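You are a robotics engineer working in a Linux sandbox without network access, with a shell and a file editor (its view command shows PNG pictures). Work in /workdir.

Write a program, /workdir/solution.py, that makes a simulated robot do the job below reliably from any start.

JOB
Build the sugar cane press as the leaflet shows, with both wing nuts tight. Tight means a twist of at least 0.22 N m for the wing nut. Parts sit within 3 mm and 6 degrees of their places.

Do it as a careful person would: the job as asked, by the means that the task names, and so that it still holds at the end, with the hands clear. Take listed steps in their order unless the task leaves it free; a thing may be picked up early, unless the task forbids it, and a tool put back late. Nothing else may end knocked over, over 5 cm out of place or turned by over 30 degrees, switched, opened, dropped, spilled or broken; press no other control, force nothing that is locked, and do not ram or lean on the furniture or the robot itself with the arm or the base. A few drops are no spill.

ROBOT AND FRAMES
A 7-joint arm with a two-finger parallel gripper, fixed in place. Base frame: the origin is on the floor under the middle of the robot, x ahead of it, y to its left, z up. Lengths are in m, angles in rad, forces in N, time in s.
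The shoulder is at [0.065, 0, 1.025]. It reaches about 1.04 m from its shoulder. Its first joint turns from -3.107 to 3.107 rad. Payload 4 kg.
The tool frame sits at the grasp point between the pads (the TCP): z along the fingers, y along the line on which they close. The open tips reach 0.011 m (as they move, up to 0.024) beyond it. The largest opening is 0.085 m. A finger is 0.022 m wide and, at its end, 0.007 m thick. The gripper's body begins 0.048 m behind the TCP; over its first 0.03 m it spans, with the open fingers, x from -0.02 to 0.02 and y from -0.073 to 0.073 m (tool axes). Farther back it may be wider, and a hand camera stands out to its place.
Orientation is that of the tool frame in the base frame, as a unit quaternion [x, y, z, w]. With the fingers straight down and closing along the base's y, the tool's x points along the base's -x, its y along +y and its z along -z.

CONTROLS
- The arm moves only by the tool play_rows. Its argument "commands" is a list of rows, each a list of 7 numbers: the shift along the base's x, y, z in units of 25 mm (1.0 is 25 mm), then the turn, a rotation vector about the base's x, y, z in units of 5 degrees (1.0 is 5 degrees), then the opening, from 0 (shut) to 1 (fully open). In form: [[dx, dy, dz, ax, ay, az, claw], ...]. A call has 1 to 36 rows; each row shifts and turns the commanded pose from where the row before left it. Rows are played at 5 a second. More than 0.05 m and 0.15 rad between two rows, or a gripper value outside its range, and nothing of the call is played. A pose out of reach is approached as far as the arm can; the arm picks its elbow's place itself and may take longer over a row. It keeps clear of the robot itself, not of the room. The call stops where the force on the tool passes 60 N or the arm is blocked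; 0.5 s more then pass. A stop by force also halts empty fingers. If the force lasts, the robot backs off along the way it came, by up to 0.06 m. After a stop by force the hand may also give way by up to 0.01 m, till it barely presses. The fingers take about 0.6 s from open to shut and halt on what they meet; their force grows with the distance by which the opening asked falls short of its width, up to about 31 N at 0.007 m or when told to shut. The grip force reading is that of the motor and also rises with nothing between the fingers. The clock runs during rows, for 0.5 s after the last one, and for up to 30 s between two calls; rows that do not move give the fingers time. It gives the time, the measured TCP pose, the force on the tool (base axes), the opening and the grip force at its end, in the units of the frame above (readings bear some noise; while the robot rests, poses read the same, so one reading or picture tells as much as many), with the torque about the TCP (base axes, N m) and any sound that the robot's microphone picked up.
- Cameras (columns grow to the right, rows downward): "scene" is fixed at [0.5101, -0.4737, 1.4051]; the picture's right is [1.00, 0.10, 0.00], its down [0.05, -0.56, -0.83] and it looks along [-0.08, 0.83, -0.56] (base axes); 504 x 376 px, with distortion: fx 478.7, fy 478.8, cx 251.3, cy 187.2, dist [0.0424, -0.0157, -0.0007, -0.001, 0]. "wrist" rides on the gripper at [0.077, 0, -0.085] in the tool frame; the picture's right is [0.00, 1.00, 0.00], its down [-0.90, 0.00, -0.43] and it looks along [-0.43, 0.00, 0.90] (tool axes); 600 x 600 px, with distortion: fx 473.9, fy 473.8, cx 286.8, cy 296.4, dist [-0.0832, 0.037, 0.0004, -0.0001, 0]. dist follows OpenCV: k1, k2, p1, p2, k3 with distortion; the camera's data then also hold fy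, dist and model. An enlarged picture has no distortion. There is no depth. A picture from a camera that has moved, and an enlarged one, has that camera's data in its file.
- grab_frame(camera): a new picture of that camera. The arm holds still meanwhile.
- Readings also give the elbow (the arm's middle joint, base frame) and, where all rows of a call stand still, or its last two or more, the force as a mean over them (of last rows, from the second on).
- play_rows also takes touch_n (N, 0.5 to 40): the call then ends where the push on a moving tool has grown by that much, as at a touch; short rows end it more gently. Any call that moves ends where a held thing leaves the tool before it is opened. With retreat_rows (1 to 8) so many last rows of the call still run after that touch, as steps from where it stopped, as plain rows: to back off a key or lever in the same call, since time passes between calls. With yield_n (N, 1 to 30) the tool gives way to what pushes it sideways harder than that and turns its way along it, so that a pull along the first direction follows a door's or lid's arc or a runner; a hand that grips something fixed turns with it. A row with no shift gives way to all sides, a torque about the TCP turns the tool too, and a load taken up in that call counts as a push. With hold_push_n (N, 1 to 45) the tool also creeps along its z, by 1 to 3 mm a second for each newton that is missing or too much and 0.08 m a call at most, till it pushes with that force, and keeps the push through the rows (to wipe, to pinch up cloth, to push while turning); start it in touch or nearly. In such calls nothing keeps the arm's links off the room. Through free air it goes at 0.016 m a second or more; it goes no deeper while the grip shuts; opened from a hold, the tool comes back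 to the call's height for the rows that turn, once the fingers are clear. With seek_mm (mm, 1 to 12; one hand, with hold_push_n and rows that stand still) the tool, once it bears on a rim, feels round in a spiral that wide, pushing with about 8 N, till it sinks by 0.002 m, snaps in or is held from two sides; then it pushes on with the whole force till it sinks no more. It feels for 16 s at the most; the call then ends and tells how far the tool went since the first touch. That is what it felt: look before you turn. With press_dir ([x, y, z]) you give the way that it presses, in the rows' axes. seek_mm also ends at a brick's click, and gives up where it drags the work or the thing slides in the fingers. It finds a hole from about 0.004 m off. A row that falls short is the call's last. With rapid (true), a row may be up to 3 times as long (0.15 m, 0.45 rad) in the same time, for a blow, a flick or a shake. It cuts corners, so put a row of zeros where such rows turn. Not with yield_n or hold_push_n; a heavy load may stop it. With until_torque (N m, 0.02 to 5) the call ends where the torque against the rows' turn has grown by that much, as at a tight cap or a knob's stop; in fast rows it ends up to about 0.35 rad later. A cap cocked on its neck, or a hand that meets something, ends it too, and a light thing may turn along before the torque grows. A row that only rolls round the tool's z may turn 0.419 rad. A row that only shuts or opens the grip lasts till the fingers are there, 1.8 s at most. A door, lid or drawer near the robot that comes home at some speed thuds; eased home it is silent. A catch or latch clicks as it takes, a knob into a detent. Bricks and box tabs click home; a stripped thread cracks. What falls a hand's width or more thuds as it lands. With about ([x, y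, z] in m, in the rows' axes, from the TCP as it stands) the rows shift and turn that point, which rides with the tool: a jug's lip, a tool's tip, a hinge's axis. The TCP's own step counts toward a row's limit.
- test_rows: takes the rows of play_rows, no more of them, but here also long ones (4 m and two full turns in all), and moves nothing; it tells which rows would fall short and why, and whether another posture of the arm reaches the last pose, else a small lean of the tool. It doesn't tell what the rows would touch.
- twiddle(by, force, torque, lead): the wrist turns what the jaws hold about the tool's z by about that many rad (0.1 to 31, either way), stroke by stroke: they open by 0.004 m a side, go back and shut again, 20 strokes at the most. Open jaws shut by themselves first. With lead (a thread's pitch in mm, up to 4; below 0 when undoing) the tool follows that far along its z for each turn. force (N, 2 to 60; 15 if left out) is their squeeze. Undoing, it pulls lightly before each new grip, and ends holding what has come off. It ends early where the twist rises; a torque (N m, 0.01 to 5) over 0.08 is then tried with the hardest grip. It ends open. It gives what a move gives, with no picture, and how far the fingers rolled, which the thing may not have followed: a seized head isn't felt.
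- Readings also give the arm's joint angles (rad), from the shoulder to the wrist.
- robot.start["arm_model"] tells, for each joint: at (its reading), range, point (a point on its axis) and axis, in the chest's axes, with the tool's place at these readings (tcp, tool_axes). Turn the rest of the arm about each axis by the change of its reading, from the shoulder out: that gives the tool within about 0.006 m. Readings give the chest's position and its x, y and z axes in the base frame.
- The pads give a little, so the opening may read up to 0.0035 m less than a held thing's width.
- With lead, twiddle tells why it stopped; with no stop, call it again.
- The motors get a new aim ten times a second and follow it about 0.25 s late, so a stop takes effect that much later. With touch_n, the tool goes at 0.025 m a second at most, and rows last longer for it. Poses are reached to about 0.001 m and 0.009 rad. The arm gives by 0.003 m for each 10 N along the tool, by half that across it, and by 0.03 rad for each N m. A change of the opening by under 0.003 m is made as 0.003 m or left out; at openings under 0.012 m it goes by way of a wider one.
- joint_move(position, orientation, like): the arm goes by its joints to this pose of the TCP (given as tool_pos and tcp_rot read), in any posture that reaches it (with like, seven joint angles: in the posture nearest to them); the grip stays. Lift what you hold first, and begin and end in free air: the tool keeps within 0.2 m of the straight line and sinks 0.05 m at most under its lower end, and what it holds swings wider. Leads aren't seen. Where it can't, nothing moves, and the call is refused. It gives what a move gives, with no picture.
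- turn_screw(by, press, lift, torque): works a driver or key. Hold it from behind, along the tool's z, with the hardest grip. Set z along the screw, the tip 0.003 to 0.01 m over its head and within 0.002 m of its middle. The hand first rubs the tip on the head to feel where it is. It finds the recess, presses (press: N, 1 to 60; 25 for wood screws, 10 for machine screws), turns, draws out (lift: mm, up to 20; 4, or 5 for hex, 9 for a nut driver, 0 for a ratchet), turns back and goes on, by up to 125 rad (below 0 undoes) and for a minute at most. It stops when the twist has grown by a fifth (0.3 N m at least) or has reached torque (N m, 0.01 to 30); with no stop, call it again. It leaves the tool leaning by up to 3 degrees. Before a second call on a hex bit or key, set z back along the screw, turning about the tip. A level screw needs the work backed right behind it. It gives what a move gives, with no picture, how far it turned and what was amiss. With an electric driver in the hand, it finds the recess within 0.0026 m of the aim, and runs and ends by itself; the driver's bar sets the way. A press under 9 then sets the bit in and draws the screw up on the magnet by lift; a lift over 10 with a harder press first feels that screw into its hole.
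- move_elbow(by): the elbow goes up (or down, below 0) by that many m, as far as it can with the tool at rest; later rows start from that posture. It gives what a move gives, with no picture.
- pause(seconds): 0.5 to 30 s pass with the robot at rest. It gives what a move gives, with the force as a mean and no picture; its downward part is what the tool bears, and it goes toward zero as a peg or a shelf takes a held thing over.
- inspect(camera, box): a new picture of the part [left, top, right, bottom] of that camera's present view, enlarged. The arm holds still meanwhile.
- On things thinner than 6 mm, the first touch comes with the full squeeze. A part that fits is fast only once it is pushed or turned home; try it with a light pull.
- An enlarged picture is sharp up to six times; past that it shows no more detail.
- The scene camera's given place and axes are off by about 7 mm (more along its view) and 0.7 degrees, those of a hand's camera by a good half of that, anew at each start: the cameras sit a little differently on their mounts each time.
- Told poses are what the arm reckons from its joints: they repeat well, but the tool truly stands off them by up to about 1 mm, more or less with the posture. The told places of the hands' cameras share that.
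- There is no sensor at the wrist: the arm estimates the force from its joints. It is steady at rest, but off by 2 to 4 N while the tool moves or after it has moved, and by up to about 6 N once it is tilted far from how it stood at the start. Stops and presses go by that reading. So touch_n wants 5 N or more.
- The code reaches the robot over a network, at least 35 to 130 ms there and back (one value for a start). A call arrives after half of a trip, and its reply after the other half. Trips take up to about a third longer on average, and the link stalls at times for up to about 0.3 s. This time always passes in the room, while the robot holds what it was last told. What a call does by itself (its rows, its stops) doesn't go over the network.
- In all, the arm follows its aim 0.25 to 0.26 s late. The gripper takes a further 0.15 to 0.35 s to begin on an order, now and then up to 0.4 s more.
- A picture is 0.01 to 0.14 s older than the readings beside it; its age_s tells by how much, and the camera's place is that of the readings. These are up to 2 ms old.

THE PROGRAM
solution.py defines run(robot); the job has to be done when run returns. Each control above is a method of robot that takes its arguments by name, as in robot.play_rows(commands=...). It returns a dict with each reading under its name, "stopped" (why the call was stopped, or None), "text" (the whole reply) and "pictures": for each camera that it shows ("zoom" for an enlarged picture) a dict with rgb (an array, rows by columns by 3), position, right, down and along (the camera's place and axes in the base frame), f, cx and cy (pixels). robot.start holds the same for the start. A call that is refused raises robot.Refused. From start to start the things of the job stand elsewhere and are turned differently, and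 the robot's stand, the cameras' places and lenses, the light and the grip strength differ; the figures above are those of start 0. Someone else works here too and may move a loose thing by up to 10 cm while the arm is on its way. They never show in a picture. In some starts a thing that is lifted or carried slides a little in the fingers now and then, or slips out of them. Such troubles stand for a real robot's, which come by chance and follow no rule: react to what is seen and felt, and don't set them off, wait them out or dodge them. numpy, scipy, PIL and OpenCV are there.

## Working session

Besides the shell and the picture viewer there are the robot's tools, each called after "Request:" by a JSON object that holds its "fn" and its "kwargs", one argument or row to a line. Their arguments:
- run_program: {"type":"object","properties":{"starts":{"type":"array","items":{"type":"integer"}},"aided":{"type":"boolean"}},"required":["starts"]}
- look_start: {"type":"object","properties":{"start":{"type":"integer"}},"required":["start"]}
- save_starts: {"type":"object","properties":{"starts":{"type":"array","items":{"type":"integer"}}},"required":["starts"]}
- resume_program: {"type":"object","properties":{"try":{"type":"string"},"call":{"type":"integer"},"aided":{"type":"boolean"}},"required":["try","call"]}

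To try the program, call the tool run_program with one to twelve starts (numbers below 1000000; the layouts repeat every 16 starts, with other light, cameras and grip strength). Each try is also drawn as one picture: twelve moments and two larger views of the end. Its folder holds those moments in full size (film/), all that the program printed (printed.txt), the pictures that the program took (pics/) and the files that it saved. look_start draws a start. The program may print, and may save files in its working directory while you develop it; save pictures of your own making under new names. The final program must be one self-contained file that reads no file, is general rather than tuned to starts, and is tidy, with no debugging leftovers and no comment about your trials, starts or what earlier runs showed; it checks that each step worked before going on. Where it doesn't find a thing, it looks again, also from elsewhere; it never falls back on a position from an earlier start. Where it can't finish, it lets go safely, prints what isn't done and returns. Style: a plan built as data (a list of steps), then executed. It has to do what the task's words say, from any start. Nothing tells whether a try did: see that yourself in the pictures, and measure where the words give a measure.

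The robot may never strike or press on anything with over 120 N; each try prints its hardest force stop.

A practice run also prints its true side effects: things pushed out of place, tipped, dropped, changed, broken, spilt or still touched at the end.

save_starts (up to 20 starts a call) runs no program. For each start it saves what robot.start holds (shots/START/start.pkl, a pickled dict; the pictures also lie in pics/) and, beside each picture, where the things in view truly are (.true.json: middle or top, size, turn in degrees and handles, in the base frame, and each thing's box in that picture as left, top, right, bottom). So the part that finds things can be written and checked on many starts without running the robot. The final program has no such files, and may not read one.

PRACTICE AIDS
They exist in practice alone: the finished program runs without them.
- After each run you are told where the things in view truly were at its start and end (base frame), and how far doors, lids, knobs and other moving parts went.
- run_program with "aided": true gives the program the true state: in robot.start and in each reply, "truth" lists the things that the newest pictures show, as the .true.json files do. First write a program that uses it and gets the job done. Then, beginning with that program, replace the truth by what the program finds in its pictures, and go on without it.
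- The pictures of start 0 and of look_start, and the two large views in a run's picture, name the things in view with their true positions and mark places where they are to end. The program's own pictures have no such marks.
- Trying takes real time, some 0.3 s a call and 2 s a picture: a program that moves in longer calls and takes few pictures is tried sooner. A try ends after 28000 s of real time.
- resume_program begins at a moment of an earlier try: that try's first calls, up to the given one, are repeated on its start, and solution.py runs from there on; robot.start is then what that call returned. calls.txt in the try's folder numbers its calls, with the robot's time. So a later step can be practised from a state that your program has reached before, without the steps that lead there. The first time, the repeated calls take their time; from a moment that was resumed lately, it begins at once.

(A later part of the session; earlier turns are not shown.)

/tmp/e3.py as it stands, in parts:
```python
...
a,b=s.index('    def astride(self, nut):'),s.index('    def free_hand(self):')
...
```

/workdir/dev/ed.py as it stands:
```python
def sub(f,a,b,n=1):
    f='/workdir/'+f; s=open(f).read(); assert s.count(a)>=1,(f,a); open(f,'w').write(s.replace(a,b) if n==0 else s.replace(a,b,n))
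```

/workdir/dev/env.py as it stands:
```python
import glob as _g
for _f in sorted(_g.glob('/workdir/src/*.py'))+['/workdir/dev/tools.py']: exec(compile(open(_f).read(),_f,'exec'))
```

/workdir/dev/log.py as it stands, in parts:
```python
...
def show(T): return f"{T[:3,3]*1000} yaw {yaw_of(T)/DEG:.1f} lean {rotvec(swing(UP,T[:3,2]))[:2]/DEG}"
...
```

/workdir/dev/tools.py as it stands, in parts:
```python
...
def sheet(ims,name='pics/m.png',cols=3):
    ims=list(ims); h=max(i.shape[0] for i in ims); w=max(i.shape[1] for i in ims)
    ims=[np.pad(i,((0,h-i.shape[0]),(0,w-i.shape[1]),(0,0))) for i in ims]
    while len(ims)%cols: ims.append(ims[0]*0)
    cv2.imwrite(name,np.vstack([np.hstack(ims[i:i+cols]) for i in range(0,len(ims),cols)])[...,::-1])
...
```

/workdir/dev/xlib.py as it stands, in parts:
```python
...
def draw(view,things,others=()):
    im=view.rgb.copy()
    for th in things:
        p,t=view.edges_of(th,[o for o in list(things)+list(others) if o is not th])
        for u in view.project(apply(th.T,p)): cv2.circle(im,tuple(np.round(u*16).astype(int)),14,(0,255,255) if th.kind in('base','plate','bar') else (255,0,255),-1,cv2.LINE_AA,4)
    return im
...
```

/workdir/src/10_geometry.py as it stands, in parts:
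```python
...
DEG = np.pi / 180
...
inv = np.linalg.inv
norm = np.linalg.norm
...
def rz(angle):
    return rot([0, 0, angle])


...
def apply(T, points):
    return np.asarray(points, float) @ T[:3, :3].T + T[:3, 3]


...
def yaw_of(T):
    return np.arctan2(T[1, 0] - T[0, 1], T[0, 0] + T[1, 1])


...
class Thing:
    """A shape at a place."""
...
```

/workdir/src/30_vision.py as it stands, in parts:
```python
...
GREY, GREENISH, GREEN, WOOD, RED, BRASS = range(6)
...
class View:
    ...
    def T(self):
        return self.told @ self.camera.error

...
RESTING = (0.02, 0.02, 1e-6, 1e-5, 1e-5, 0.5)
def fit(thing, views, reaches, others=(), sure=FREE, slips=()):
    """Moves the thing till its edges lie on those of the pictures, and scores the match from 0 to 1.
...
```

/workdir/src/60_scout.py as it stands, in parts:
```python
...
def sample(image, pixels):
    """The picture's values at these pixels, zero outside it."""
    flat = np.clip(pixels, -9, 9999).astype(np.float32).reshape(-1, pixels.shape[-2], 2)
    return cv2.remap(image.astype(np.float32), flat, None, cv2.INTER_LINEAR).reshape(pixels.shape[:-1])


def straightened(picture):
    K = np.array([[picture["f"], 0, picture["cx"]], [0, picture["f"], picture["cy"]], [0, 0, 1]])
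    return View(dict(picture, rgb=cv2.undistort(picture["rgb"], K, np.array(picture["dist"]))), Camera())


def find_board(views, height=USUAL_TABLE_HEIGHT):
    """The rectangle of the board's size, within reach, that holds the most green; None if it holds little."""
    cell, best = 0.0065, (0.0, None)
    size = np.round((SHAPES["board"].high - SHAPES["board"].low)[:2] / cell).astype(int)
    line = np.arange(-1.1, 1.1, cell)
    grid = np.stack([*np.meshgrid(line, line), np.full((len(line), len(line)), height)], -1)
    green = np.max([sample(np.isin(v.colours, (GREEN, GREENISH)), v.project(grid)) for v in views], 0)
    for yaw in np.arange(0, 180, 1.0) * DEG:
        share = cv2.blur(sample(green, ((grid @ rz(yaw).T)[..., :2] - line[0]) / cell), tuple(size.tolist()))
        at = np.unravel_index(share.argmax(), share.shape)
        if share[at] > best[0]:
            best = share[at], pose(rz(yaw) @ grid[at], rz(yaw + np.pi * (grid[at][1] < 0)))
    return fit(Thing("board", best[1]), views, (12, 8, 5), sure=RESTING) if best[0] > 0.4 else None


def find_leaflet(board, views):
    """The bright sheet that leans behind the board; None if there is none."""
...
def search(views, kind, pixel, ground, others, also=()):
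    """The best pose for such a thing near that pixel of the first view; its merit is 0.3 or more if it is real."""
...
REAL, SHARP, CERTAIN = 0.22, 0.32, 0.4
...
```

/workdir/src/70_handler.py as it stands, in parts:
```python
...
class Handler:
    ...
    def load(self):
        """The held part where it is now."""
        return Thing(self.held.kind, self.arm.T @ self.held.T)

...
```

View /workdir/runs/048_start60/pics/000_scene.png

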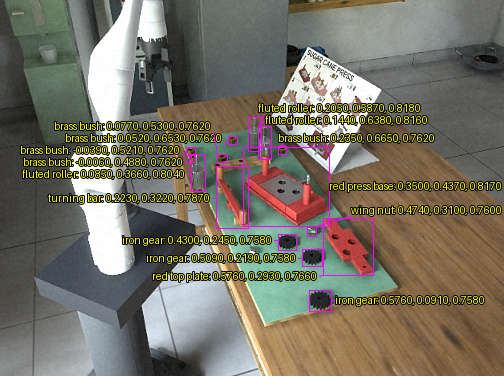

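```bash
cd /workdir; cat > dev/q2.py <<'E'
exec(open('dev/env.py').read())
class R: pass
ims=[]
for n in sys.argv[1:]:
    s=pickle.load(open(f'shots/{n}/start.pkl','rb'))
    v=straightened(s['pictures']['scene']); b=find_board([v])
    t=json.load(open(glob.glob(f'shots/{n}/pics/*scene*.true.json')[0]))
    t=t if isinstance(t,list) else t['things']
    base=[x for x in t if 'base' in json.dumps(x)][:1]
    print(n, b and show(b.T), b and round(b.score,2), base and (base[0].get('middle') or base[0].get('top')))
    im=draw(v,[b] if b else []); g=np.isin(v.colours,(GREEN,GREENISH)); m=np.zeros_like(im); m[v.colours==GREEN]=(0,255,0); m[v.colours==GREENISH]=(0,120,0); m[v.colours==RED]=(255,0,0); m[v.colours==WOOD]=(120,80,0); m[v.colours==BRASS]=(255,255,0)
    ims+=[im,m]
sheet(ims[:8],cols=2)
E
python3 dev/q2.py 60 44
```

```text
60 [-1023.3   1107.45   750.  ] yaw 87.1 lean [0. 0.] 0.08 None
44 [308.6  389.84 750.  ] yaw -45.7 lean [-0. -0.] 0.61 None
```

View /workdir/pics/m.png

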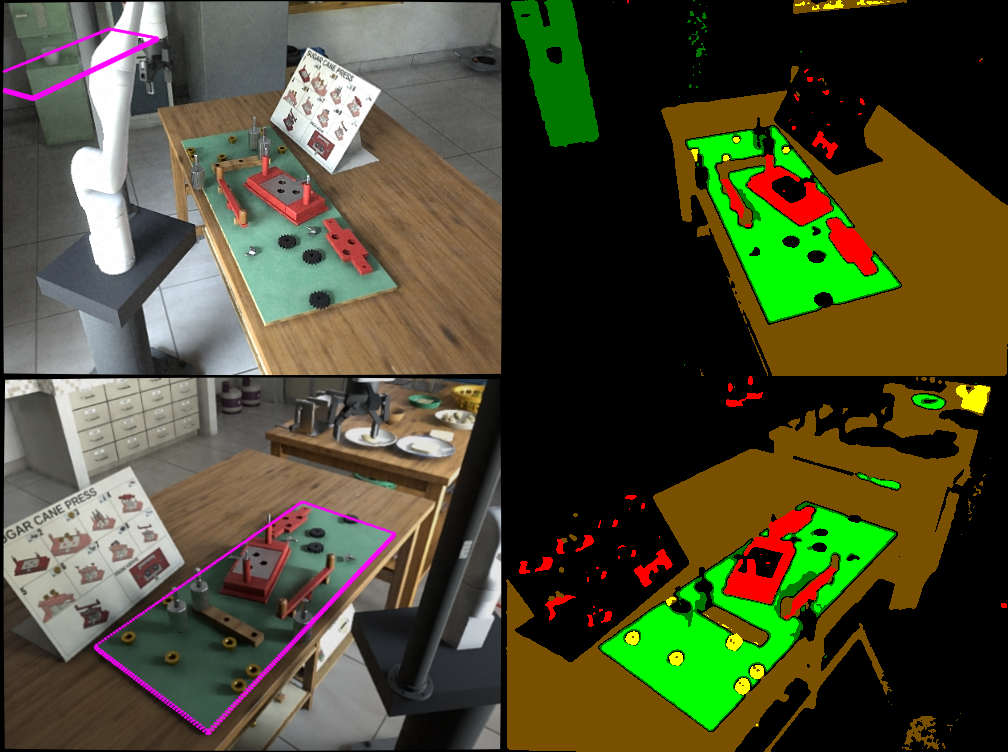

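Request:
{"fn": "save_starts", "kwargs": {
  "starts": [2000,2001,2002,2003,2004,2005,2006,2007,2008,2009,2010,2011,2012,2013,2014,2015,2016,2017,2018,2019]
}}

```text
shots/2000: start.pkl, pics/000_scene.true.json, pics/000_wrist.true.json
shots/2001: start.pkl, pics/000_scene.true.json, pics/000_wrist.true.json
shots/2002: start.pkl, pics/000_scene.true.json, pics/000_wrist.true.json
shots/2003: start.pkl, pics/000_scene.true.json, pics/000_wrist.true.json
shots/2004: start.pkl, pics/000_scene.true.json, pics/000_wrist.true.json
shots/2005: start.pkl, pics/000_scene.true.json, pics/000_wrist.true.json
shots/2006: start.pkl, pics/000_scene.true.json, pics/000_wrist.true.json
shots/2007: start.pkl, pics/000_scene.true.json, pics/000_wrist.true.json
shots/2008: start.pkl, pics/000_scene.true.json, pics/000_wrist.true.json
shots/2009: start.pkl, pics/000_scene.true.json, pics/000_wrist.true.json
shots/2010: start.pkl, pics/000_scene.true.json, pics/000_wrist.true.json
shots/2011: start.pkl, pics/000_scene.true.json, pics/000_wrist.true.json
shots/2012: start.pkl, pics/000_scene.true.json, pics/000_wrist.true.json
shots/2013: start.pkl, pics/000_scene.true.json, pics/000_wrist.true.json
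shots/2014: start.pkl, pics/000_scene.true.json, pics/000_wrist.true.json
shots/2015: start.pkl, pics/000_scene.true.json, pics/000_wrist.true.json
shots/2016: start.pkl, pics/000_scene.true.json, pics/000_wrist.true.json
shots/2017: start.pkl, pics/000_scene.true.json, pics/000_wrist.true.json
shots/2018: start.pkl, pics/000_scene.true.json, pics/000_wrist.true.json
shots/2019: start.pkl, pics/000_scene.true.json, pics/000_wrist.true.json
```

Request:
{"fn": "save_starts", "kwargs": {
  "starts": [2020,2021,2022,2023,2024,2025,2026,2027,2028,2029,2030,2031,2032,2033,2034,2035,2036,2037,2038,2039]
}}

```text
shots/2020: start.pkl, pics/000_scene.true.json, pics/000_wrist.true.json
shots/2021: start.pkl, pics/000_scene.true.json, pics/000_wrist.true.json
shots/2022: start.pkl, pics/000_scene.true.json, pics/000_wrist.true.json
shots/2023: start.pkl, pics/000_scene.true.json, pics/000_wrist.true.json
shots/2024: start.pkl, pics/000_scene.true.json, pics/000_wrist.true.json
shots/2025: start.pkl, pics/000_scene.true.json, pics/000_wrist.true.json
shots/2026: start.pkl, pics/000_scene.true.json, pics/000_wrist.true.json
shots/2027: start.pkl, pics/000_scene.true.json, pics/000_wrist.true.json
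shots/2028: start.pkl, pics/000_scene.true.json, pics/000_wrist.true.json
shots/2029: start.pkl, pics/000_scene.true.json, pics/000_wrist.true.json
shots/2030: start.pkl, pics/000_scene.true.json, pics/000_wrist.true.json
shots/2031: start.pkl, pics/000_scene.true.json, pics/000_wrist.true.json
shots/2032: start.pkl, pics/000_scene.true.json, pics/000_wrist.true.json
shots/2033: start.pkl, pics/000_scene.true.json, pics/000_wrist.true.json
shots/2034: start.pkl, pics/000_scene.true.json, pics/000_wrist.true.json
shots/2035: start.pkl, pics/000_scene.true.json, pics/000_wrist.true.json
shots/2036: start.pkl, pics/000_scene.true.json, pics/000_wrist.true.json
shots/2037: start.pkl, pics/000_scene.true.json, pics/000_wrist.true.json
shots/2038: start.pkl, pics/000_scene.true.json, pics/000_wrist.true.json
shots/2039: start.pkl, pics/000_scene.true.json, pics/000_wrist.true.json
```

Request:
{"fn": "save_starts", "kwargs": {
  "starts": [2040,2041,2042,2043,2044,2045,2046,2047,2048,2049,2050,2051,2052,2053,2054,2055,2056,2057,2058,2059]
}}

```text
shots/2040: start.pkl, pics/000_scene.true.json, pics/000_wrist.true.json
shots/2041: start.pkl, pics/000_scene.true.json, pics/000_wrist.true.json
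shots/2042: start.pkl, pics/000_scene.true.json, pics/000_wrist.true.json
shots/2043: start.pkl, pics/000_scene.true.json, pics/000_wrist.true.json
shots/2044: start.pkl, pics/000_scene.true.json, pics/000_wrist.true.json
shots/2045: start.pkl, pics/000_scene.true.json, pics/000_wrist.true.json
shots/2046: start.pkl, pics/000_scene.true.json, pics/000_wrist.true.json
shots/2047: start.pkl, pics/000_scene.true.json, pics/000_wrist.true.json
shots/2048: start.pkl, pics/000_scene.true.json, pics/000_wrist.true.json
shots/2049: start.pkl, pics/000_scene.true.json, pics/000_wrist.true.json
shots/2050: start.pkl, pics/000_scene.true.json, pics/000_wrist.true.json
shots/2051: start.pkl, pics/000_scene.true.json, pics/000_wrist.true.json
shots/2052: start.pkl, pics/000_scene.true.json, pics/000_wrist.true.json
shots/2053: start.pkl, pics/000_scene.true.json, pics/000_wrist.true.json
shots/2054: start.pkl, pics/000_scene.true.json, pics/000_wrist.true.json
shots/2055: start.pkl, pics/000_scene.true.json, pics/000_wrist.true.json
shots/2056: start.pkl, pics/000_scene.true.json, pics/000_wrist.true.json
shots/2057: start.pkl, pics/000_scene.true.json, pics/000_wrist.true.json
shots/2058: start.pkl, pics/000_scene.true.json, pics/000_wrist.true.json
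shots/2059: start.pkl, pics/000_scene.true.json, pics/000_wrist.true.json
```

```bash
cd /workdir; head -c 900 shots/60/pics/000_scene.true.json; cat dev/ed.py dev/build.py
```

```text
{"time_s": 0.0, "things": [{"name": "red press base", "centre": [0.35, 0.437, 0.817], "size": [0.25, 0.144, 0.131], "yaw": 154.0, "tilt": 0, "foot_top_z": [0.752, 0.883], "box": [243, 147, 329, 226]}, {"name": "brass bush", "centre": [0.052, 0.653, 0.762], "size": [0.03, 0.03, 0.02], "yaw": 177.0, "tilt": 0, "foot_top_z": [0.752, 0.771], "box": [228, 136, 237, 144]}, {"name": "brass bush", "centre": [-0.039, 0.521, 0.762], "size": [0.03, 0.03, 0.02], "yaw": -46.0, "tilt": 0, "foot_top_z": [0.752, 0.771], "box": [186, 147, 195, 155]}, {"name": "fluted roller", "centre": [0.085, 0.366, 0.804], "size": [0.042, 0.042, 0.128], "yaw": 7.0, "tilt": 0, "foot_top_z": [0.74, 0.868], "box": [191, 154, 205, 191]}, {"name": "iron gear", "centre": [0.43, 0.245, 0.758], "size": [0.049, 0.049, 0.012], "yaw": 153.0, "tilt": 0, "foot_top_z": [0.752, 0.764], "box": [278, 234, 296, 250]}, {"name": "brass budef sub(f,a,b,n=1):
    f='/workdir/'+f; s=open(f).read(); assert s.count(a)>=1,(f,a); open(f,'w').write(s.replace(a,b) if n==0 else s.replace(a,b,n))
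import sys,glob
# usage: build.py [extra files...]  -> solution.py ; 'upto=NN' limits the sources
args=sys.argv[1:]; upto=99
if args and args[0].startswith('upto='): upto=int(args.pop(0)[5:])
src=[f for f in sorted(glob.glob('/workdir/src/*.py')) if int(f.split('/')[-1][:2])<=upto]
txt=''.join(open(f).read() for f in src).rstrip()+'\n'
for f in args: txt+='\n\n'+open(f).read()
open('/workdir/solution.py','w').write(txt); compile(txt,'solution.py','exec'); print(len(txt.splitlines()),'lines')
```

```bash
cd /workdir; export OMP_NUM_THREADS=1 OPENBLAS_NUM_THREADS=1; python3 - <<'E'
exec(open('/workdir/dev/ed.py').read())
sub('src/60_scout.py','''    """The rectangle of the board's size, within reach, that holds the most green; None if it holds little."""''','''    """The rectangle of the board's size, within reach, that holds the most green; None if it is not the board."""''')
sub('src/60_scout.py','''        share = cv2.blur(sample(green, ((grid @ rz(yaw).T)[..., :2] - line[0]) / cell), tuple(size.tolist()))
''','''        share = cv2.blur(sample(green, ((grid @ rz(yaw).T)[..., :2] - line[0]) / cell), tuple(size.tolist()))
        share *= norm(grid[..., :2], axis=-1) < 0.72
''')
E
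cat > dev/q3.py <<'E'
exec(open('dev/env.py').read())
import os
ref={}
for n in sorted(int(x) for x in os.listdir('shots'))[int(sys.argv[1])::2]:
    s=pickle.load(open(f'shots/{n}/start.pkl','rb'))
    v=straightened(s['pictures']['scene']); b=find_board([v])
    t=json.load(open(f'shots/{n}/pics/000_scene.true.json'))['things']
    base=[x for x in t if 'base' in x['name']]
    l=b and find_leaflet(b,[v])
    print(n%16,n, b and (np.round(b.T[:2,3]*1000).tolist(),round(yaw_of(b.T)/DEG),round(b.score,2), round(norm(b.T[:2,3]),2)), 'base', b and base and np.round(apply(inv(b.T),base[0]['centre'])*1000)[:2].tolist(),'leaf',l and (np.round((inv(b.T)@l.T)[:2,3]*1000).tolist(),round(yaw_of(inv(b.T)@l.T)/DEG),round(l.score,2)),flush=True)
E
(python3 dev/q3.py 0 > /tmp/a0 & python3 dev/q3.py 1 > /tmp/a1; wait); cat /tmp/a0 /tmp/a1 | sort -n -k1 -k2 | sed 's/np.float64//g; s/\.0\b//g'
```

```text
0 0 ([450, 393], -45, (0.6), (0.6)) base [46, 59] leaf ([-284, 216], -1, (0.64))
0 16 ([447, 401], -45, (0.62), (0.6)) base [54, 55] leaf ([-286, 221], -1, (0.72))
0 32 ([440, 395], -45, (0.54), (0.59)) base [54, 64] leaf ([-283, 228], -2, (0.58))
0 2000 ([436, 407], -46, (0.52), (0.6)) base [65, 60] leaf ([-269, 213], -1, (0.78))
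0 2016 ([431, 409], -46, (0.55), (0.59)) base [70, 62] leaf ([-268, 215], -2, (0.8))
0 2032 ([459, 407], -46, (0.56), (0.61)) base [49, 43] leaf ([-293, 225], -1, (0.63))
0 2048 ([444, 395], -45, (0.53), (0.59)) base [51, 61] leaf ([-282, 216], -2, (0.78))
1 1 ([424, 443], -45, (0.65), (0.61)) base [-6, 22] leaf ([-285, 223], -4, (0.82))
1 17 ([410, 430], -46, (0.59), (0.59)) base [-6, 40] leaf ([-286, 232], -3, (0.59))
1 33 ([397, 428], -45, (0.69), (0.58)) base [2, 52] leaf ([-286, 224], -3, (0.82))
1 2001 ([407, 429], -47, (0.68), (0.59)) base [-5, 43] leaf ([-283, 224], -3, (0.86))
1 2017 ([409, 435], -45, (0.71), (0.6)) base [-1, 39] leaf ([-280, 220], -3, (0.83))
1 2033 ([407, 455], -44, (0.67), (0.61)) base [14, 25] leaf ([-286, 225], -3, (0.83))
1 2049 ([380, 447], -45, (0.54), (0.59)) base [27, 50] leaf ([-273, 221], -3, (0.76))
2 2 ([421, 365], -46, (0.57), (0.56)) base [1, 32] leaf ([-253, 253], 2, (0.72))
2 18 ([415, 363], -47, (0.45), (0.55)) base [4, 39] leaf ([-238, 253], 1, (0.57))
2 34 ([432, 367], -46, (0.59), (0.57)) base [-5, 24] leaf ([-250, 255], 1, (0.74))
2 2002 ([430, 365], -46, (0.55), (0.56)) base [-5, 27] leaf ([-247, 251], 2, (0.69))
2 2018 ([429, 355], -46, (0.58), (0.56)) base [-11, 35] leaf ([-249, 247], 2, (0.78))
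2 2034 ([428, 364], -46, (0.51), (0.56)) base [-4, 28] leaf ([-236, 264], 1, (0.44))
2 2050 ([425, 376], -46, (0.53), (0.57)) base [7, 22] leaf ([-244, 257], 1, (0.63))
3 3 ([371, 326], -45, (0.69), (0.49)) base [-2, 42] leaf ([-298, 220], -3, (0.74))
3 35 ([367, 340], -45, (0.52), (0.5)) base [11, 36] leaf ([-285, 216], -3, (0.78))
3 2003 ([374, 330], -45, (0.59), (0.5)) base [-1, 37] leaf ([-304, 224], -3, (0.72))
3 2019 ([354, 329], -45, (0.62), (0.48)) base [13, 52] leaf ([-298, 221], -4, (0.77))
3 2035 ([385, 320], -46, (0.64), (0.5)) base [-16, 36] leaf ([-299, 223], -3, (0.71))
3 2051 ([384, 318], -45, (0.66), (0.5)) base [-17, 39] leaf ([-299, 218], -3, (0.8))
4 4 ([377, 388], -47, (0.76), (0.54)) base [-60, 42] leaf ([-257, 262], -6, (0.89))
4 36 ([386, 410], -46, (0.64), (0.56)) base [-49, 22] leaf ([-258, 272], -6, (0.65))
4 100 ([369, 389], -46, (0.63), (0.54)) base [-53, 48] leaf ([-262, 270], -5, (0.66))
4 2004 ([369, 407], -45, (0.57), (0.55)) base [-39, 35] leaf ([-244, 255], -5, (0.68))
4 2020 ([383, 400], -46, (0.55), (0.55)) base [-54, 30] leaf ([-259, 267], -6, (0.63))
4 2036 ([376, 413], -47, (0.66), (0.56)) base [-41, 26] leaf ([-261, 269], -5, (0.69))
4 2052 ([367, 396], -46, (0.65), (0.54)) base [-46, 44] leaf ([-258, 265], -5, (0.7))
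5 5 ([548, 129], -90, (0.68), (0.56)) base [9, 37] leaf ([-262, 229], -2, (0.8))
5 37 ([539, 104], -90, (0.61), (0.55)) base [-17, 46] leaf ([-273, 235], -2, (0.72))
5 2005 ([542, 112], -91, (0.59), (0.55)) base [-8, 43] leaf ([-269, 231], -2, (0.81))
5 2021 ([556, 106], -90, (0.64), (0.57)) base [-14, 29] leaf ([-268, 238], -3, (0.64))
5 2037 ([544, 112], -91, (0.58), (0.56)) base [-8, 41] leaf ([-272, 238], -3, (0.7))
5 2053 ([554, 134], -90, (0.68), (0.57)) base [14, 31] leaf ([-267, 235], -3, (0.84))
6 6 ([462, -35], -89, (0.59), (0.46)) base [-1, 24] leaf ([-259, 242], -4, (0.68))
6 38 ([445, -27], -89, (0.5), (0.45)) base [8, 40] leaf ([-260, 241], -4, (0.6))
6 2006 ([447, -32], -89, (0.7), (0.45)) base [2, 39] leaf ([-259, 235], -4, (0.79))
6 2022 ([441, -51], -90, (0.56), (0.44)) base [-17, 45] leaf ([-259, 235], -4, (0.64))
6 2038 ([451, -35], -90, (0.63), (0.45)) base [-1, 35] leaf ([-259, 229], -4, (0.8))
6 2054 ([444, -28], -89, (0.68), (0.45)) base [6, 42] leaf ([-261, 238], -4, (0.78))
7 7 ([502, 124], -90, (0.72), (0.52)) base [4, 33] leaf ([-264, 234], 3, (0.84))
7 39 ([497, 109], -90, (0.68), (0.51)) base [-11, 38] leaf ([-265, 238], 3, (0.77))
7 2007 ([499, 145], -90, (0.61), (0.52)) base [25, 36] leaf ([-249, 229], 3, (0.6))
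7 2023 ([492, 122], -90, (0.56), (0.51)) base [1, 43] leaf ([-264, 249], 3, (0.6))
7 2039 ([508, 122], -90, (0.46), (0.52)) base [2, 27] leaf ([-252, 244], 3, (0.55))
7 2055 ([509, 109], -90, (0.67), (0.52)) base [-10, 26] leaf ([-264, 232], 3, (0.84))
8 8 ([457, 76], -91, (0.52), (0.46)) base [-8, 82] leaf ([-224, 280], 8, (0.61))
8 40 ([447, 92], -90, (0.58), (0.46)) base [10, 92] leaf ([-205, 273], 8, (0.73))
8 2008 ([447, 55], -90, (0.62), (0.45)) base [-27, 92] leaf ([-216, 270], 8, (0.81))
8 2024 ([465, 59], -90, (0.57), (0.47)) base [-22, 74] leaf ([-217, 285], 8, (0.6))
8 2040 ([452, 68], -90, (0.65), (0.46)) base [-14, 87] leaf ([-217, 268], 8, (0.83))
8 2056 ([436, 84], -90, (0.56), (0.44)) base [3, 103] leaf ([-219, 275], 8, (0.7))
9 9 ([315, 397], -45, (0.54), (0.51)) base [-13, 32] leaf ([-275, 257], -3, (0.59))
9 25 ([299, 400], -45, (0.69), (0.5)) base [2, 41] leaf ([-263, 248], -3, (0.76))
9 41 ([295, 418], -45, (0.65), (0.51)) base [18, 31] leaf ([-249, 243], -3, (0.86))
9 1001 ([293, 433], -45, (0.48), (0.52)) base [29, 22] leaf ([-253, 251], -2, (0.57))
9 2009 ([295, 383], -46, (0.54), (0.48)) base [-9, 56] leaf ([-266, 245], -3, (0.75))
9 2025 ([309, 398], -45, (0.71), (0.5)) base [-7, 35] leaf ([-263, 245], -3, (0.84))
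9 2041 ([297, 390], -44, (0.64), (0.49)) base [-4, 50] leaf ([-255, 239], -3, (0.81))
9 2057 ([293, 402], -45, (0.57), (0.5)) base [7, 44] leaf ([-250, 237], -3, (0.75))
10 10 ([562, 116], -91, (0.62), (0.57)) base [-5, 23] leaf ([-110, 290], 24, (0.27))
10 42 ([540, 133], -90, (0.58), (0.56)) base [13, 45] leaf ([-224, 227], 9, (0.78))
10 2010 ([555, 129], -90, (0.55), (0.57)) base [9, 30] leaf ([-225, 229], 9, (0.78))
10 2026 ([568, 109], -90, (0.56), (0.58)) base [-11, 17] leaf ([-228, 242], 9, (0.59))
10 2042 ([559, 122], -90, (0.6), (0.57)) base [2, 26] leaf ([-228, 236], 8, (0.61))
10 2058 ([560, 130], -90, (0.57), (0.57)) base [10, 25] leaf ([-230, 238], 9, (0.76))
11 11 ([386, 335], -45, (0.49), (0.51)) base [-8, 28] leaf ([-230, 266], -7, (0.58))
11 27 ([378, 344], -44, (0.55), (0.51)) base [4, 27] leaf ([-243, 272], -5, (0.48))
11 43 ([383, 323], -44, (0.65), (0.5)) base [-14, 40] leaf ([-233, 254], -7, (0.82))
11 2011 ([375, 343], -44, (0.67), (0.51)) base [5, 30] leaf ([-231, 258], -7, (0.77))
11 2027 ([369, 325], -45, (0.64), (0.49)) base [-3, 48] leaf ([-232, 255], -7, (0.81))
11 2043 ([368, 334], -44, (0.58), (0.5)) base [4, 41] leaf ([-232, 260], -7, (0.73))
11 2059 ([369, 326], -44, (0.64), (0.49)) base [-2, 47] leaf ([-223, 250], -7, (0.77))
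11 5003 ([383, 325], -45, (0.68), (0.5)) base [-13, 38] leaf ([-230, 253], -7, (0.82))
12 12 ([318, 408], -45, (0.6), (0.52)) base [2, 43] leaf ([-284, 229], 7, (0.63))
12 44 ([309, 390], -46, (0.61), (0.5)) base [-5, 63] leaf ([-284, 219], 8, (0.8))
12 60 ([311, 424], -46, (0.56), (0.53)) base [18, 37] leaf ([-290, 227], 8, (0.7))
12 2012 ([288, 402], -45, (0.69), (0.49)) base [19, 69] leaf ([-279, 220], 7, (0.82))
12 2028 ([304, 397], -45, (0.67), (0.5)) base [4, 61] leaf ([-282, 221], 8, (0.78))
12 2044 ([310, 406], -45, (0.64), (0.51)) base [6, 50] leaf ([-283, 231], 7, (0.61))
13 13 ([498, 15], -90, (0.58), (0.5)) base [-59, 55] leaf ([-260, 251], -8, (0.73))
13 45 ([516, 32], -90, (0.59), (0.52)) base [-42, 37] leaf ([-254, 250], -8, (0.78))
13 2013 ([495, -10], -90, (0.6), (0.5)) base [-84, 58] leaf ([-259, 253], -8, (0.74))
13 2029 ([487, 25], -90, (0.7), (0.49)) base [-49, 66] leaf ([-256, 249], -8, (0.79))
13 2045 ([499, 22], -89, (0.66), (0.5)) base [-51, 55] leaf ([-260, 252], -7, (0.76))
14 14 ([469, -86], -89, (0.51), (0.48)) base [-6, 17] leaf ([-265, 243], 6, (0.51))
14 46 ([444, -64], -90, (0.69), (0.45)) base [16, 41] leaf ([-252, 233], 7, (0.81))
14 2014 ([453, -84], -90, (0.61), (0.46)) base [-4, 32] leaf ([-266, 241], 7, (0.65))
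14 2030 ([448, -72], -90, (0.57), (0.45)) base [8, 38] leaf ([-260, 240], 7, (0.71))
14 2046 ([450, -107], -90, (0.56), (0.46)) base [-27, 35] leaf ([-267, 241], 7, (0.59))
15 15 ([342, 366], -46, (0.42), (0.5)) base [-0, 34] leaf ([-239, 242], -7, (0.55))
15 31 ([346, 355], -46, (0.63), (0.5)) base [-11, 38] leaf ([-240, 233], -7, (0.79))
15 47 ([350, 360], -45, (0.69), (0.5)) base [-10, 33] leaf ([-238, 233], -8, (0.76))
15 2015 ([362, 370], -45, (0.5), (0.52)) base [-11, 17] leaf ([-239, 240], -7, (0.52))
15 2031 ([344, 359], -45, (0.57), (0.5)) base [-7, 37] leaf ([-241, 237], -7, (0.61))
15 2047 ([332, 374], -46, (0.56), (0.5)) base [12, 36] leaf ([-235, 234], -8, (0.63))
```

```bash
cd /workdir; python3 - <<'E'
exec(open('/workdir/dev/ed.py').read())
sub('src/60_scout.py','''    return fit(Thing("board", best[1]), views, (12, 8, 5), sure=RESTING) if best[0] > 0.4 else None
''','''    board = fit(Thing("board", best[1]), views, (12, 8, 5), sure=RESTING) if best[0] > 0.4 else None
    return board if board and board.score > REAL else None
''')
E
awk '/== put on the left wing nut/{p=1} p' runs/047_start52/printed.txt | grep -E "==|study|plan|put |trouble|LOST|recover|load" | cut -c1-170 | head -90
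```

```text
[945s c912] == put on the left wing nut
[954s c931]   study nut score 0.50 moved 0.7 tilt 89 [150.2 -23.9   8.4] yaw 74.4 lean [51.7 72.8]
[954s c931]   plan w11.9 play 6.0 lean 8 up 35 3.4s
[966s c939]    load 0.40/0.42 gap 12.0 shift [ 0.2 -0.   0.1] turn [ 0.8 -0.7 -0.7]
[975s c943]    load 0.49/0.50 gap 12.0 shift [-0.1  0.   0.1] turn [-0.1  0.2 -0. ]
[985s c949]   put [ 251.5 -131.    -0. ] yaw -153.6 lean [-0.  0.]
[1010s c999]   study nut score 0.52 moved 6.8 tilt 41 [ 250.3 -132.2    5.6] yaw -154.5 lean [-41.4  -1.2]
[1010s c999]   plan w37.5 play 6.0 lean 41 up None 1.0s
[1020s c1007]    load 0.46/0.45 gap 37.6 shift [ 0.3 -0.1  0.2] turn [-0.1  0.4  0.5]
[1028s c1011]    load 0.45/0.48 gap 37.2 shift [0.3 0.1 0.9] turn [0.1 0.5 0.3]
[1036s c1019] == put on the right wing nut
[1036s c1019]    trouble: no nut is in sight
To put on the right wing nut: no nut is in sight.
[1036s c1019] !! recover
[1082s c1079]   study nut score 0.54 moved 0.7 tilt 89 [ 231.8 -114.3    8.4] yaw 73.9 lean [52.  72.5]
[1082s c1079]   plan w11.9 play 6.0 lean 8 up 35 3.3s
[1094s c1087]    load 0.52/0.51 gap 12.0 shift [-0.   0.1 -0.1] turn [ 0.5 -0.4  0.7]
[1104s c1091]    load 0.53/0.53 gap 12.0 shift [-0.1  0.   0.1] turn [-0.1  0.2 -0.6]
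[1114s c1098]   put [ 251.5 -131.    -0. ] yaw -153.6 lean [-0.  0.]
[1139s c1144]   study nut score 0.48 moved 21.5 tilt 123 [ 246.7 -119.3   13.6] yaw 178.7 lean [-122.8    2.8]
[1139s c1144]   plan w37.5 play 6.0 lean 3 up 90 3.3s
[1158s c1156]    load 0.18/0.18 gap 38.0 shift [-0.6  0.1 -0.3] turn [ 0.5  1.2 -1.1]
[1162s c1158]    load 0.50/0.49 gap 38.0 shift [-0.1  0.1  0. ] turn [ 0.7  0.5 -0.2]
[1170s c1163]   put [259.9 -93.3   8.4] yaw -113.6 lean [-36.  -82.5]
[1180s c1178]   study nut score 0.57 moved 3.1 tilt 90 [262.2 -91.2   8.5] yaw -94.7 lean [-35.6 -82.8]
[1180s c1178]   plan w11.9 play 6.0 lean 8 up 35 4.1s
[1197s c1188]    load 0.49/0.46 gap 12.0 shift [0.3 0.2 0.1] turn [ 0.  -0.3  0.8]
[1200s c1190]    load 0.45/0.45 gap 12.0 shift [ 0.  0. -0.] turn [ 0.2  0.3 -0.2]
[1210s c1196]   put [396.  -72.6  -0. ] yaw -93.6 lean [-0.  0.]
[1220s c1213]   study nut score 0.55 moved 21.7 tilt 123 [383.6 -69.9  13.6] yaw -120.8 lean [ -61.8 -106.5]
[1220s c1213]   plan w37.5 play 6.0 lean 4 up 90 3.4s
[1238s c1224]    load 0.17/0.18 gap 38.0 shift [-0.7  0.1 -0.4] turn [ 0.1  1.5 -1.4]
[1241s c1226]    load 0.49/0.46 gap 38.0 shift [ 0.1  0.  -0.2] turn [ 0.5  0.6 -0.1]
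[1248s c1231]   put [397.8 -78.4   8.4] yaw -133.6 lean [-62.1 -65.2]
[1260s c1249]   study nut score 0.60 moved 2.9 tilt 90 [399.9 -76.3   8.5] yaw -114.1 lean [-61.4 -65.9]
[1260s c1249]   plan w11.9 play 6.0 lean 8 up 35 3.7s
[1276s c1259]    load 0.24/0.22 gap 12.0 shift [0.2 0.1 0.1] turn [0.3 0.1 0.4]
[1279s c1261]    load 0.42/0.44 gap 12.0 shift [ 0.   0.  -0.1] turn [ 0.2  0.4 -0.1]
[1289s c1268]   put [396.  -72.6  -0. ] yaw -93.6 lean [-0.  0.]
[1300s c1285]   study nut score 0.55 moved 21.9 tilt 123 [383.3 -70.1  13.6] yaw -120.1 lean [ -60.7 -107.2]
[1300s c1285]   plan w37.5 play 6.0 lean 3 up 90 3.2s
[1317s c1296]    load 0.30/0.30 gap 38.0 shift [-0.4 -0.  -0.1] turn [ 0.1  0.8 -0.4]
[1320s c1298]    load 0.44/0.46 gap 38.0 shift [-0.   0.1  0. ] turn [ 0.3  0.2 -0.4]
[1328s c1303]   put [397.8 -78.4   8.4] yaw -133.6 lean [-62.1 -65.2]
[1328s c1303]    trouble: the nut won't stand upright
To put on the right wing nut: the nut won't stand upright.
[1328s c1303] !! recover
[1380s c1373]   study nut score 0.58 moved 1.6 tilt 90 [396.4 -79.2   8.5] yaw -152.8 lean [-62.5 -65. ]
[1380s c1373]   plan w11.9 play 6.0 lean 8 up 35 3.8s
[1396s c1383]    load 0.30/0.29 gap 12.0 shift [-0.   0.1  0. ] turn [-0.4  0.3 -0.2]
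[1399s c1385]    load 0.46/0.43 gap 12.0 shift [ 0.1  0.1 -0.3] turn [-0.4  0.1 -0.4]
[1409s c1391]   put [396.1 -72.3  -0. ] yaw -113.6 lean [-0.  0.]
[1420s c1406]    trouble: what looked like a nut is none
To put on the right wing nut: what looked like a nut is none.
[1420s c1406] !! recover
[1478s c1494]   study nut score 0.60 moved 0.9 tilt 0 [398.8 -71.4   0.1] yaw -107.7 lean [0.2 0.5]
[1478s c1494]   plan w37.5 play 6.0 lean 0 up None 1.0s
[1488s c1502]    load 0.38/0.38 gap 37.6 shift [-0.3  0.3  0. ] turn [-1.2  0.6  0.7]
[1492s c1503]    trouble: the hand was stopped on its way
[1492s c1503]    trouble: the nut is not in the fingers
[1492s c1503]    LOST gap 26.4 for 37.5
To put on the right wing nut: the nut is not in the fingers.
[1492s c1503] !! recover
[1548s c1597]   study nut score 0.54 moved 2.1 tilt 179 [111.8  -7.4  21.9] yaw 105.3 lean [ 92.2 153.2]
[1560s c1619]   study nut score 0.48 moved 0.5 tilt 179 [112.1  -7.8  21.7] yaw 20.5 lean [171.6  50.6]
[1560s c1619]    trouble: there is no way to take the nut
To put on the right wing nut: there is no way to take the nut.
[1560s c1619] !! recover
[1624s c1737]   study nut score 0.53 moved 0.2 tilt 180 [112.3  -7.8  21.6] yaw 6.4 lean [177.   29.9]
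[1624s c1737]    trouble: there is no way to take the nut
To put on the right wing nut: there is no way to take the nut.
[1624s c1737] !! recover
[1675s c1816]   study nut score 0.54 moved 0.3 tilt 180 [112.3  -8.1  21.7] yaw -38.9 lean [175.  -40.6]
[1675s c1816]    trouble: there is no way to take the nut
To put on the right wing nut: there is no way to take the nut.
[1675s c1816] !! recover
[1727s c1898]   study nut score 0.49 moved 0.6 tilt 179 [111.9  -7.5  21.6] yaw 9.4 lean [175.9  34.1]
[1727s c1898]    trouble: there is no way to take the nut
To put on the right wing nut: there is no way to take the nut.
Not done: put on the right wing nut; tighten the left wing nut; tighten the right wing nut; fit the back gear; fit the left gear; fit the right gear; fit the turning bar.
```

```bash
cd /workdir; cat > dev/nutstat.py <<'E'
import glob,re,sys
from collections import Counter,defaultdict
kind=sys.argv[1]; st=defaultdict(Counter)
for f in sorted(glob.glob('runs/0[3-9]*/printed.txt')):
    last=None; plan=None; put=None
    for l in open(f):
        m=re.search(r'study (\w+) score .* tilt (\d+)',l)
        if m:
            if put and m[1]==kind: st[put][int(m[2])//10*10]+=1
            put=None; last=(m[1],int(round(int(m[2])/10)*10)); continue
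        m=re.search(r'plan w([\d.]+) play \S+ lean (\d+) up (\w+)',l)
        if m and last and last[0]==kind: plan=(last[1],m[1],m[3]); lean=m[2]; continue
        if 'recover' in l or '==' in l: plan=put=None
        m=re.search(r'  put .* lean \[\s*(\S+)\s+(\S+)\s*\]',l)
        if m and plan: put=plan; plan=None
for k in sorted(st): print(k,dict(st[k]))
E
python3 dev/nutstat.py nut; echo; python3 dev/nutstat.py bush
```

```text
(0, '16.9', '0') {0: 1}
(80, '11.8', '35') {0: 6}
(90, '11.9', '35') {0: 29, 120: 10, 40: 1}
(90, '36.0', '35') {0: 1}
(90, '36.2', '18') {0: 1}
(90, '37.1', '18') {0: 1}
(120, '20.7', '93') {90: 1}
(120, '20.7', '94') {80: 1}
(120, '37.5', '90') {80: 1, 90: 8}
(130, '20.7', '98') {90: 1}

(0, '30.0', '0') {0: 17}
(70, '30.0', '0') {0: 10}
(70, '30.0', '70') {60: 1}
(70, '30.0', '8') {0: 8}
(90, '30.0', '8') {0: 3}
(180, '20.8', '80') {60: 4}
(180, '20.8', '90') {90: 3}
```

```bash
cd /workdir; cat > dev/nutstat2.py <<'E'
import glob,re,sys
for f in sorted(glob.glob('runs/0[3-9]*/printed.txt')):
    on=False; put=False
    for l in open(f):
        m=re.search(r'study (\w+) score .* moved (\S+) tilt (\d+)',l)
        if m:
            if on and put and m[1]=='nut': print(f[5:-12],'->',m[3].rjust(3),'moved',m[2],'|',lean,'|',g,'|',ld)
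            on=put=False; continue
        m=re.search(r'plan w11.[89] play \S+ lean (\d+) up 35',l)
        if m: on=True; lean=m[1]; ld=''; continue
        if 'recover' in l or '==' in l: on=put=False
        if on and 'guarded6' in l: g=l.split('guarded6')[1].strip()
        if on and 'load' in l: ld+=l.split('shift')[1].split('turn')[0].strip()
        if on and '  put' in l: put=True
E
python3 dev/nutstat2.py; wc -l runs/047_start52/calls.txt; grep -c refused runs/047_start52/printed.txt; sed -n 910,914p runs/047_start52/calls.txt; ls runs/047_start52/*.pkl | tr '\n' ' '
```

```text
030_start3 ->   1 moved 0.3 | 8 | TOUCH left [0.3 0.1 4.2] F [-3.5 -0.7  1.7] | [-0.1  0.6 -0.3][-0.1  0.5 -0.3]
036_start3 ->   1 moved 0.4 | 8 | free left [ 0.2 -0.2  4. ] F [-3.1 -0.5  1.6] | [ 0.6  0.5 -0.2][-0.5  0.2 -0.6]
036_start3 ->   1 moved 2.4 | 0 | free left [ 0.2 -0.4  3.2] F [-2.3 -0.7  1.4] | [0.4 0.9 0.1][ 0.1 -0.1 -0.4]
037_start32 ->   1 moved 2.4 | 2 | free left [0.7 0.1 3.3] F [-1.6  1.4 -0.3] | [-0.3 -0.1 -0. ][ 0.1 -1.1  0.3]
037_start32 ->   2 moved 0.6 | 8 | free left [ 0.1 -0.1  2.8] F [-0.4  0.7 -1.1] | [-0.3  0.4  0.1][ 0.4 -1.3 -0.3]
037_start33 -> 123 moved 20.6 | 8 | free left [ 0.6 -0.1  3.8] F [-0.2  2.6 -0.4] | [ 0.1  0.1 -0. ][ 0.8 -0.5 -0.3]
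037_start33 ->   1 moved 4.0 | 8 | free left [0.5 0.  3.4] F [-0.6  3.3 -0.2] | [0.5 0.3 0.2][-0.4 -0.5 -0.2]
037_start34 -> 121 moved 19.1 | 8 | free left [ 0.4 -0.4  1.4] F [-0.6 -0.8  1.9] | [-2.2  0.6  3.3][-0.1 -0.9 -0.2]
037_start34 ->   1 moved 1.8 | 8 | free left [0.3 0.1 2.6] F [-0.2 -0.1  1. ] | [0.4 0.6 0.1][ 0.4  0.1 -0. ]
037_start34 -> 123 moved 21.7 | 8 | free left [ 0.3 -0.1  3.5] F [-0.4 -0.3  2. ] | [ 0.1  0.5 -0.1][ 0.4 -0.7  0.2]
037_start34 ->   0 moved 2.0 | 8 | free left [0.5 0.1 3.2] F [-0.1 -0.1  3.3] | [0.4 0.8 0.4][-0.3 -0.4 -0.4]
037_start36 -> 122 moved 20.9 | 8 | free left [1.5 0.4 2.3] F [ 2.6 -3.4  0.3] | [-1.3 -1.2  1.3][-0.8  2.4  1.1]
037_start36 ->   1 moved 0.6 | 8 | free left [0.6 0.6 3. ] F [ 5.  -1.2  0.8] | [ 0.2 -0.7  0.3][ 0.5 -0.9  1. ]
037_start36 ->   1 moved 1.9 | 8 | free left [ 0.2 -0.4  4. ] F [-1.7 -1.4  3.2] | [ 0.2 -0.6  0.3][ 1.4  2.  -0.2]
041_start35 ->   0 moved 2.4 | 0 | free left [0.3 1.1 3. ] F [-0.4  1.4 -1.4] | [-0.3  0.2 -0.5][-0.2  0.8  0.1]
041_start35 ->   0 moved 0.5 | 8 | free left [-0.1 -0.   3.5] F [ 0.2  1.4 -1.6] | [ 0.2 -0.  -0.3][-0.1  1.5 -0. ]
041_start37 -> 122 moved 23.0 | 1 | free left [0.3 0.3 3.5] F [-0.6  0.9  4.5] | [-0.3 -0.3 -0.4][-0.3  0.8  0. ]
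041_start37 ->   1 moved 1.7 | 8 | free left [ 0.4 -0.1  3.2] F [0.4 0.  2.9] | [-0.1  0.3 -0.3][-0.2 -0.9 -0.1]
041_start37 ->   1 moved 0.7 | 8 | free left [-0.  -0.2  3.4] F [-2.  -0.5  5.7] | [0.2 0.2 0.1][-0.4  0.5 -0.3]
041_start38 ->   1 moved 1.4 | 1 | free left [-0.8 -0.8  4.1] F [-0.2  2.  -1.2] | [-0.3  0.2 -0.2][ 0.1 -0.7  0. ]
041_start39 ->   1 moved 1.8 | 8 | free left [0.1 0.2 2.7] F [-0.6 -0.5  0.2] | [ 0.5 -0.4 -0.3][-0.   0.6 -0.2]
041_start40 ->   0 moved 0.5 | 8 | free left [ 0.2 -0.5  2.3] F [-3.4  0.2  1.6] | [ 0.8  0.7 -0.8][-0.5 -0.5 -0.3]
041_start40 ->   1 moved 1.8 | 8 | free left [ 0.4 -0.   3.2] F [-0.8  0.3 -0.7] | [0.2 0.8 0. ][0.2 0.3 0.2]
041_start42 ->   1 moved 1.6 | 8 | free left [ 0.5 -0.5  3.4] F [0.1 0.6 4.6] | [0.3 0.3 0. ][ 0.  -0.7  0.1]
041_start42 ->   1 moved 1.6 | 8 | free left [-0.1 -0.   3.4] F [-1.7  0.6  4. ] | [ 0.3  0.8 -0. ][ 0.5  0.4 -0.8]
041_start44 ->   1 moved 2.2 | 8 | free left [-0.2 -0.6  3.4] F [2.6 1.6 2.5] | [-0.2  0.1 -0.2][ 0.1  0.5 -0. ]
041_start45 ->   1 moved 2.8 | 2 | free left [0.3 0.1 3.6] F [ 2.  -2.4  1.1] | [0.1 0.7 0.1][-0.   0.2  0. ]
041_start45 ->   1 moved 2.0 | 3 | free left [0.8 0.6 1.8] F [-0.2 -1.   1.6] | [-0.   0.8  0.2][ 0.3 -0.4 -0.3]
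041_start46 ->   1 moved 1.5 | 8 | free left [0.1 0.3 3.2] F [ 2.7 -0.3  0.4] | [0.2 0.5 0.2][0.3 0.8 0.4]
041_start46 ->   1 moved 1.6 | 8 | free left [-0.2  0.2  3.5] F [1.9 0.2 1.5] | [0.7 0.4 0.1][0.1 0.9 0.1]
047_start48 ->   1 moved 4.2 | 2 | free left [ 0.4 -0.2  4.1] F [0.5 1.8 3.8] | [-0.1 -0.3 -0.1][ 0.1  0.3 -0.4]
047_start48 -> 123 moved 22.1 | 8 | free left [0.7 0.4 3.1] F [-0.7  3.4  4. ] | [-0.   0.  -0.1][ 0. -0.  0.]
047_start48 ->   1 moved 2.0 | 8 | free left [-0.2  0.1  3.6] F [-0.2  3.3  4.4] | [ 0.1 -0.   0.1][ 0.1  0.  -0.1]
047_start49 -> 123 moved 21.6 | 8 | free left [-0.4  0.   4.1] F [-0.1  0.8  0.1] | [-0.1  0.  -0. ][-0.   0.  -0.1]
047_start49 ->   1 moved 2.4 | 8 | free left [0.2 0.1 3.4] F [-2.3  0.5  0.5] | [-0.2 -0.3  0.1][ 0.1  0.1 -0.1]
047_start50 ->   0 moved 1.4 | 8 | free left [ 0.1 -0.4  3.9] F [ 0.  -0.4  0.8] | [ 0.1 -0.1 -0. ][-0.1 -0.2  0. ]
047_start50 ->   2 moved 2.5 | 8 | free left [-0.1  0.1  3.6] F [0.5 0.1 0.5] | [-0.  -0.2 -0. ][ 0.  -0.1  0.1]
047_start52 ->  41 moved 6.8 | 8 | free left [-0.4 -0.   3.5] F [-1.9  1.4  1.7] | [ 0.2 -0.   0.1][-0.1  0.   0.1]
047_start52 -> 123 moved 21.5 | 8 | free left [0.1 0.1 3.4] F [-2.4  1.8  0.5] | [-0.   0.1 -0.1][-0.1  0.   0.1]
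047_start52 -> 123 moved 21.7 | 8 | free left [0.1 0.6 3.6] F [-1.6  0.2 -0.3] | [0.3 0.2 0.1][ 0.  0. -0.]
047_start52 -> 123 moved 21.9 | 8 | free left [-0.2  1.   3.5] F [-1.7  0.1  0.3] | [0.2 0.1 0.1][ 0.   0.  -0.1]
047_start56 ->   1 moved 1.8 | 8 | free left [0.4 0.2 3. ] F [-1.6  0.4  0.2] | [-0.9  0.2 -0.4][0.4 0.  1.4]
047_start56 ->   2 moved 2.6 | 8 | free left [-0.1 -0.   3. ] F [-0.2  0.1  0.4] | [ 0.1 -0.1  0.1][-0. -0. -0.]
047_start57 ->   0 moved 1.4 | 8 | free left [ 0. -0.  3.] F [-2.8  1.3  2.1] | [-0.4  0.3  0.1][-0.   0.   0.1]
047_start59 ->   1 moved 2.4 | 8 | free left [-0.1 -0.4  4.4] F [-0.8 -3.4  0.1] | [0.  0.2 0.1][ 0.1 -0.1 -0. ]
047_start59 ->   0 moved 1.3 | 8 | free left [ 0.  -0.4  3.6] F [ 0.9 -2.8 -0.4] | [0.  0.1 0.1][ 0.1  0.1 -0. ]
1899 runs/047_start52/calls.txt
0
910 943.8 s play_rows
911 944.8 s play_rows
912 944.8 s inspect
913 947.2 s play_rows
914 947.2 s inspect
runs/047_start52/ck1019.pkl runs/047_start52/ck117.pkl runs/047_start52/ck144.pkl runs/047_start52/ck203.pkl runs/047_start52/ck26.pkl runs/047_start52/ck299.pkl runs/047_start52/ck328.pkl runs/047_start52/ck355.pkl runs/047_start52/ck405.pkl runs/047_start52/ck462.pkl runs/047_start52/ck784.pkl runs/047_start52/ck86.pkl runs/047_start52/ck912.pkl runs/047_start52/rc1019.pkl runs/047_start52/rc1303.pkl runs/047_start52/rc1406.pkl runs/047_start52/rc1503.pkl runs/047_start52/rc1619.pkl runs/047_start52/rc1737.pkl runs/047_start52/rc1816.pkl runs/047_start52/rc216.pkl runs/047_start52/rc482.pkl runs/047_start52/rc596.pkl runs/047_start52/rc671.pkl runs/047_start52/rc801.pkl runs/047_start52/stuck1619.pkl runs/047_start52/stuck1737.pkl runs/047_start52/stuck1816.pkl runs/047_start52/stuck1898.pkl runs/047_start52/views.pkl 
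```

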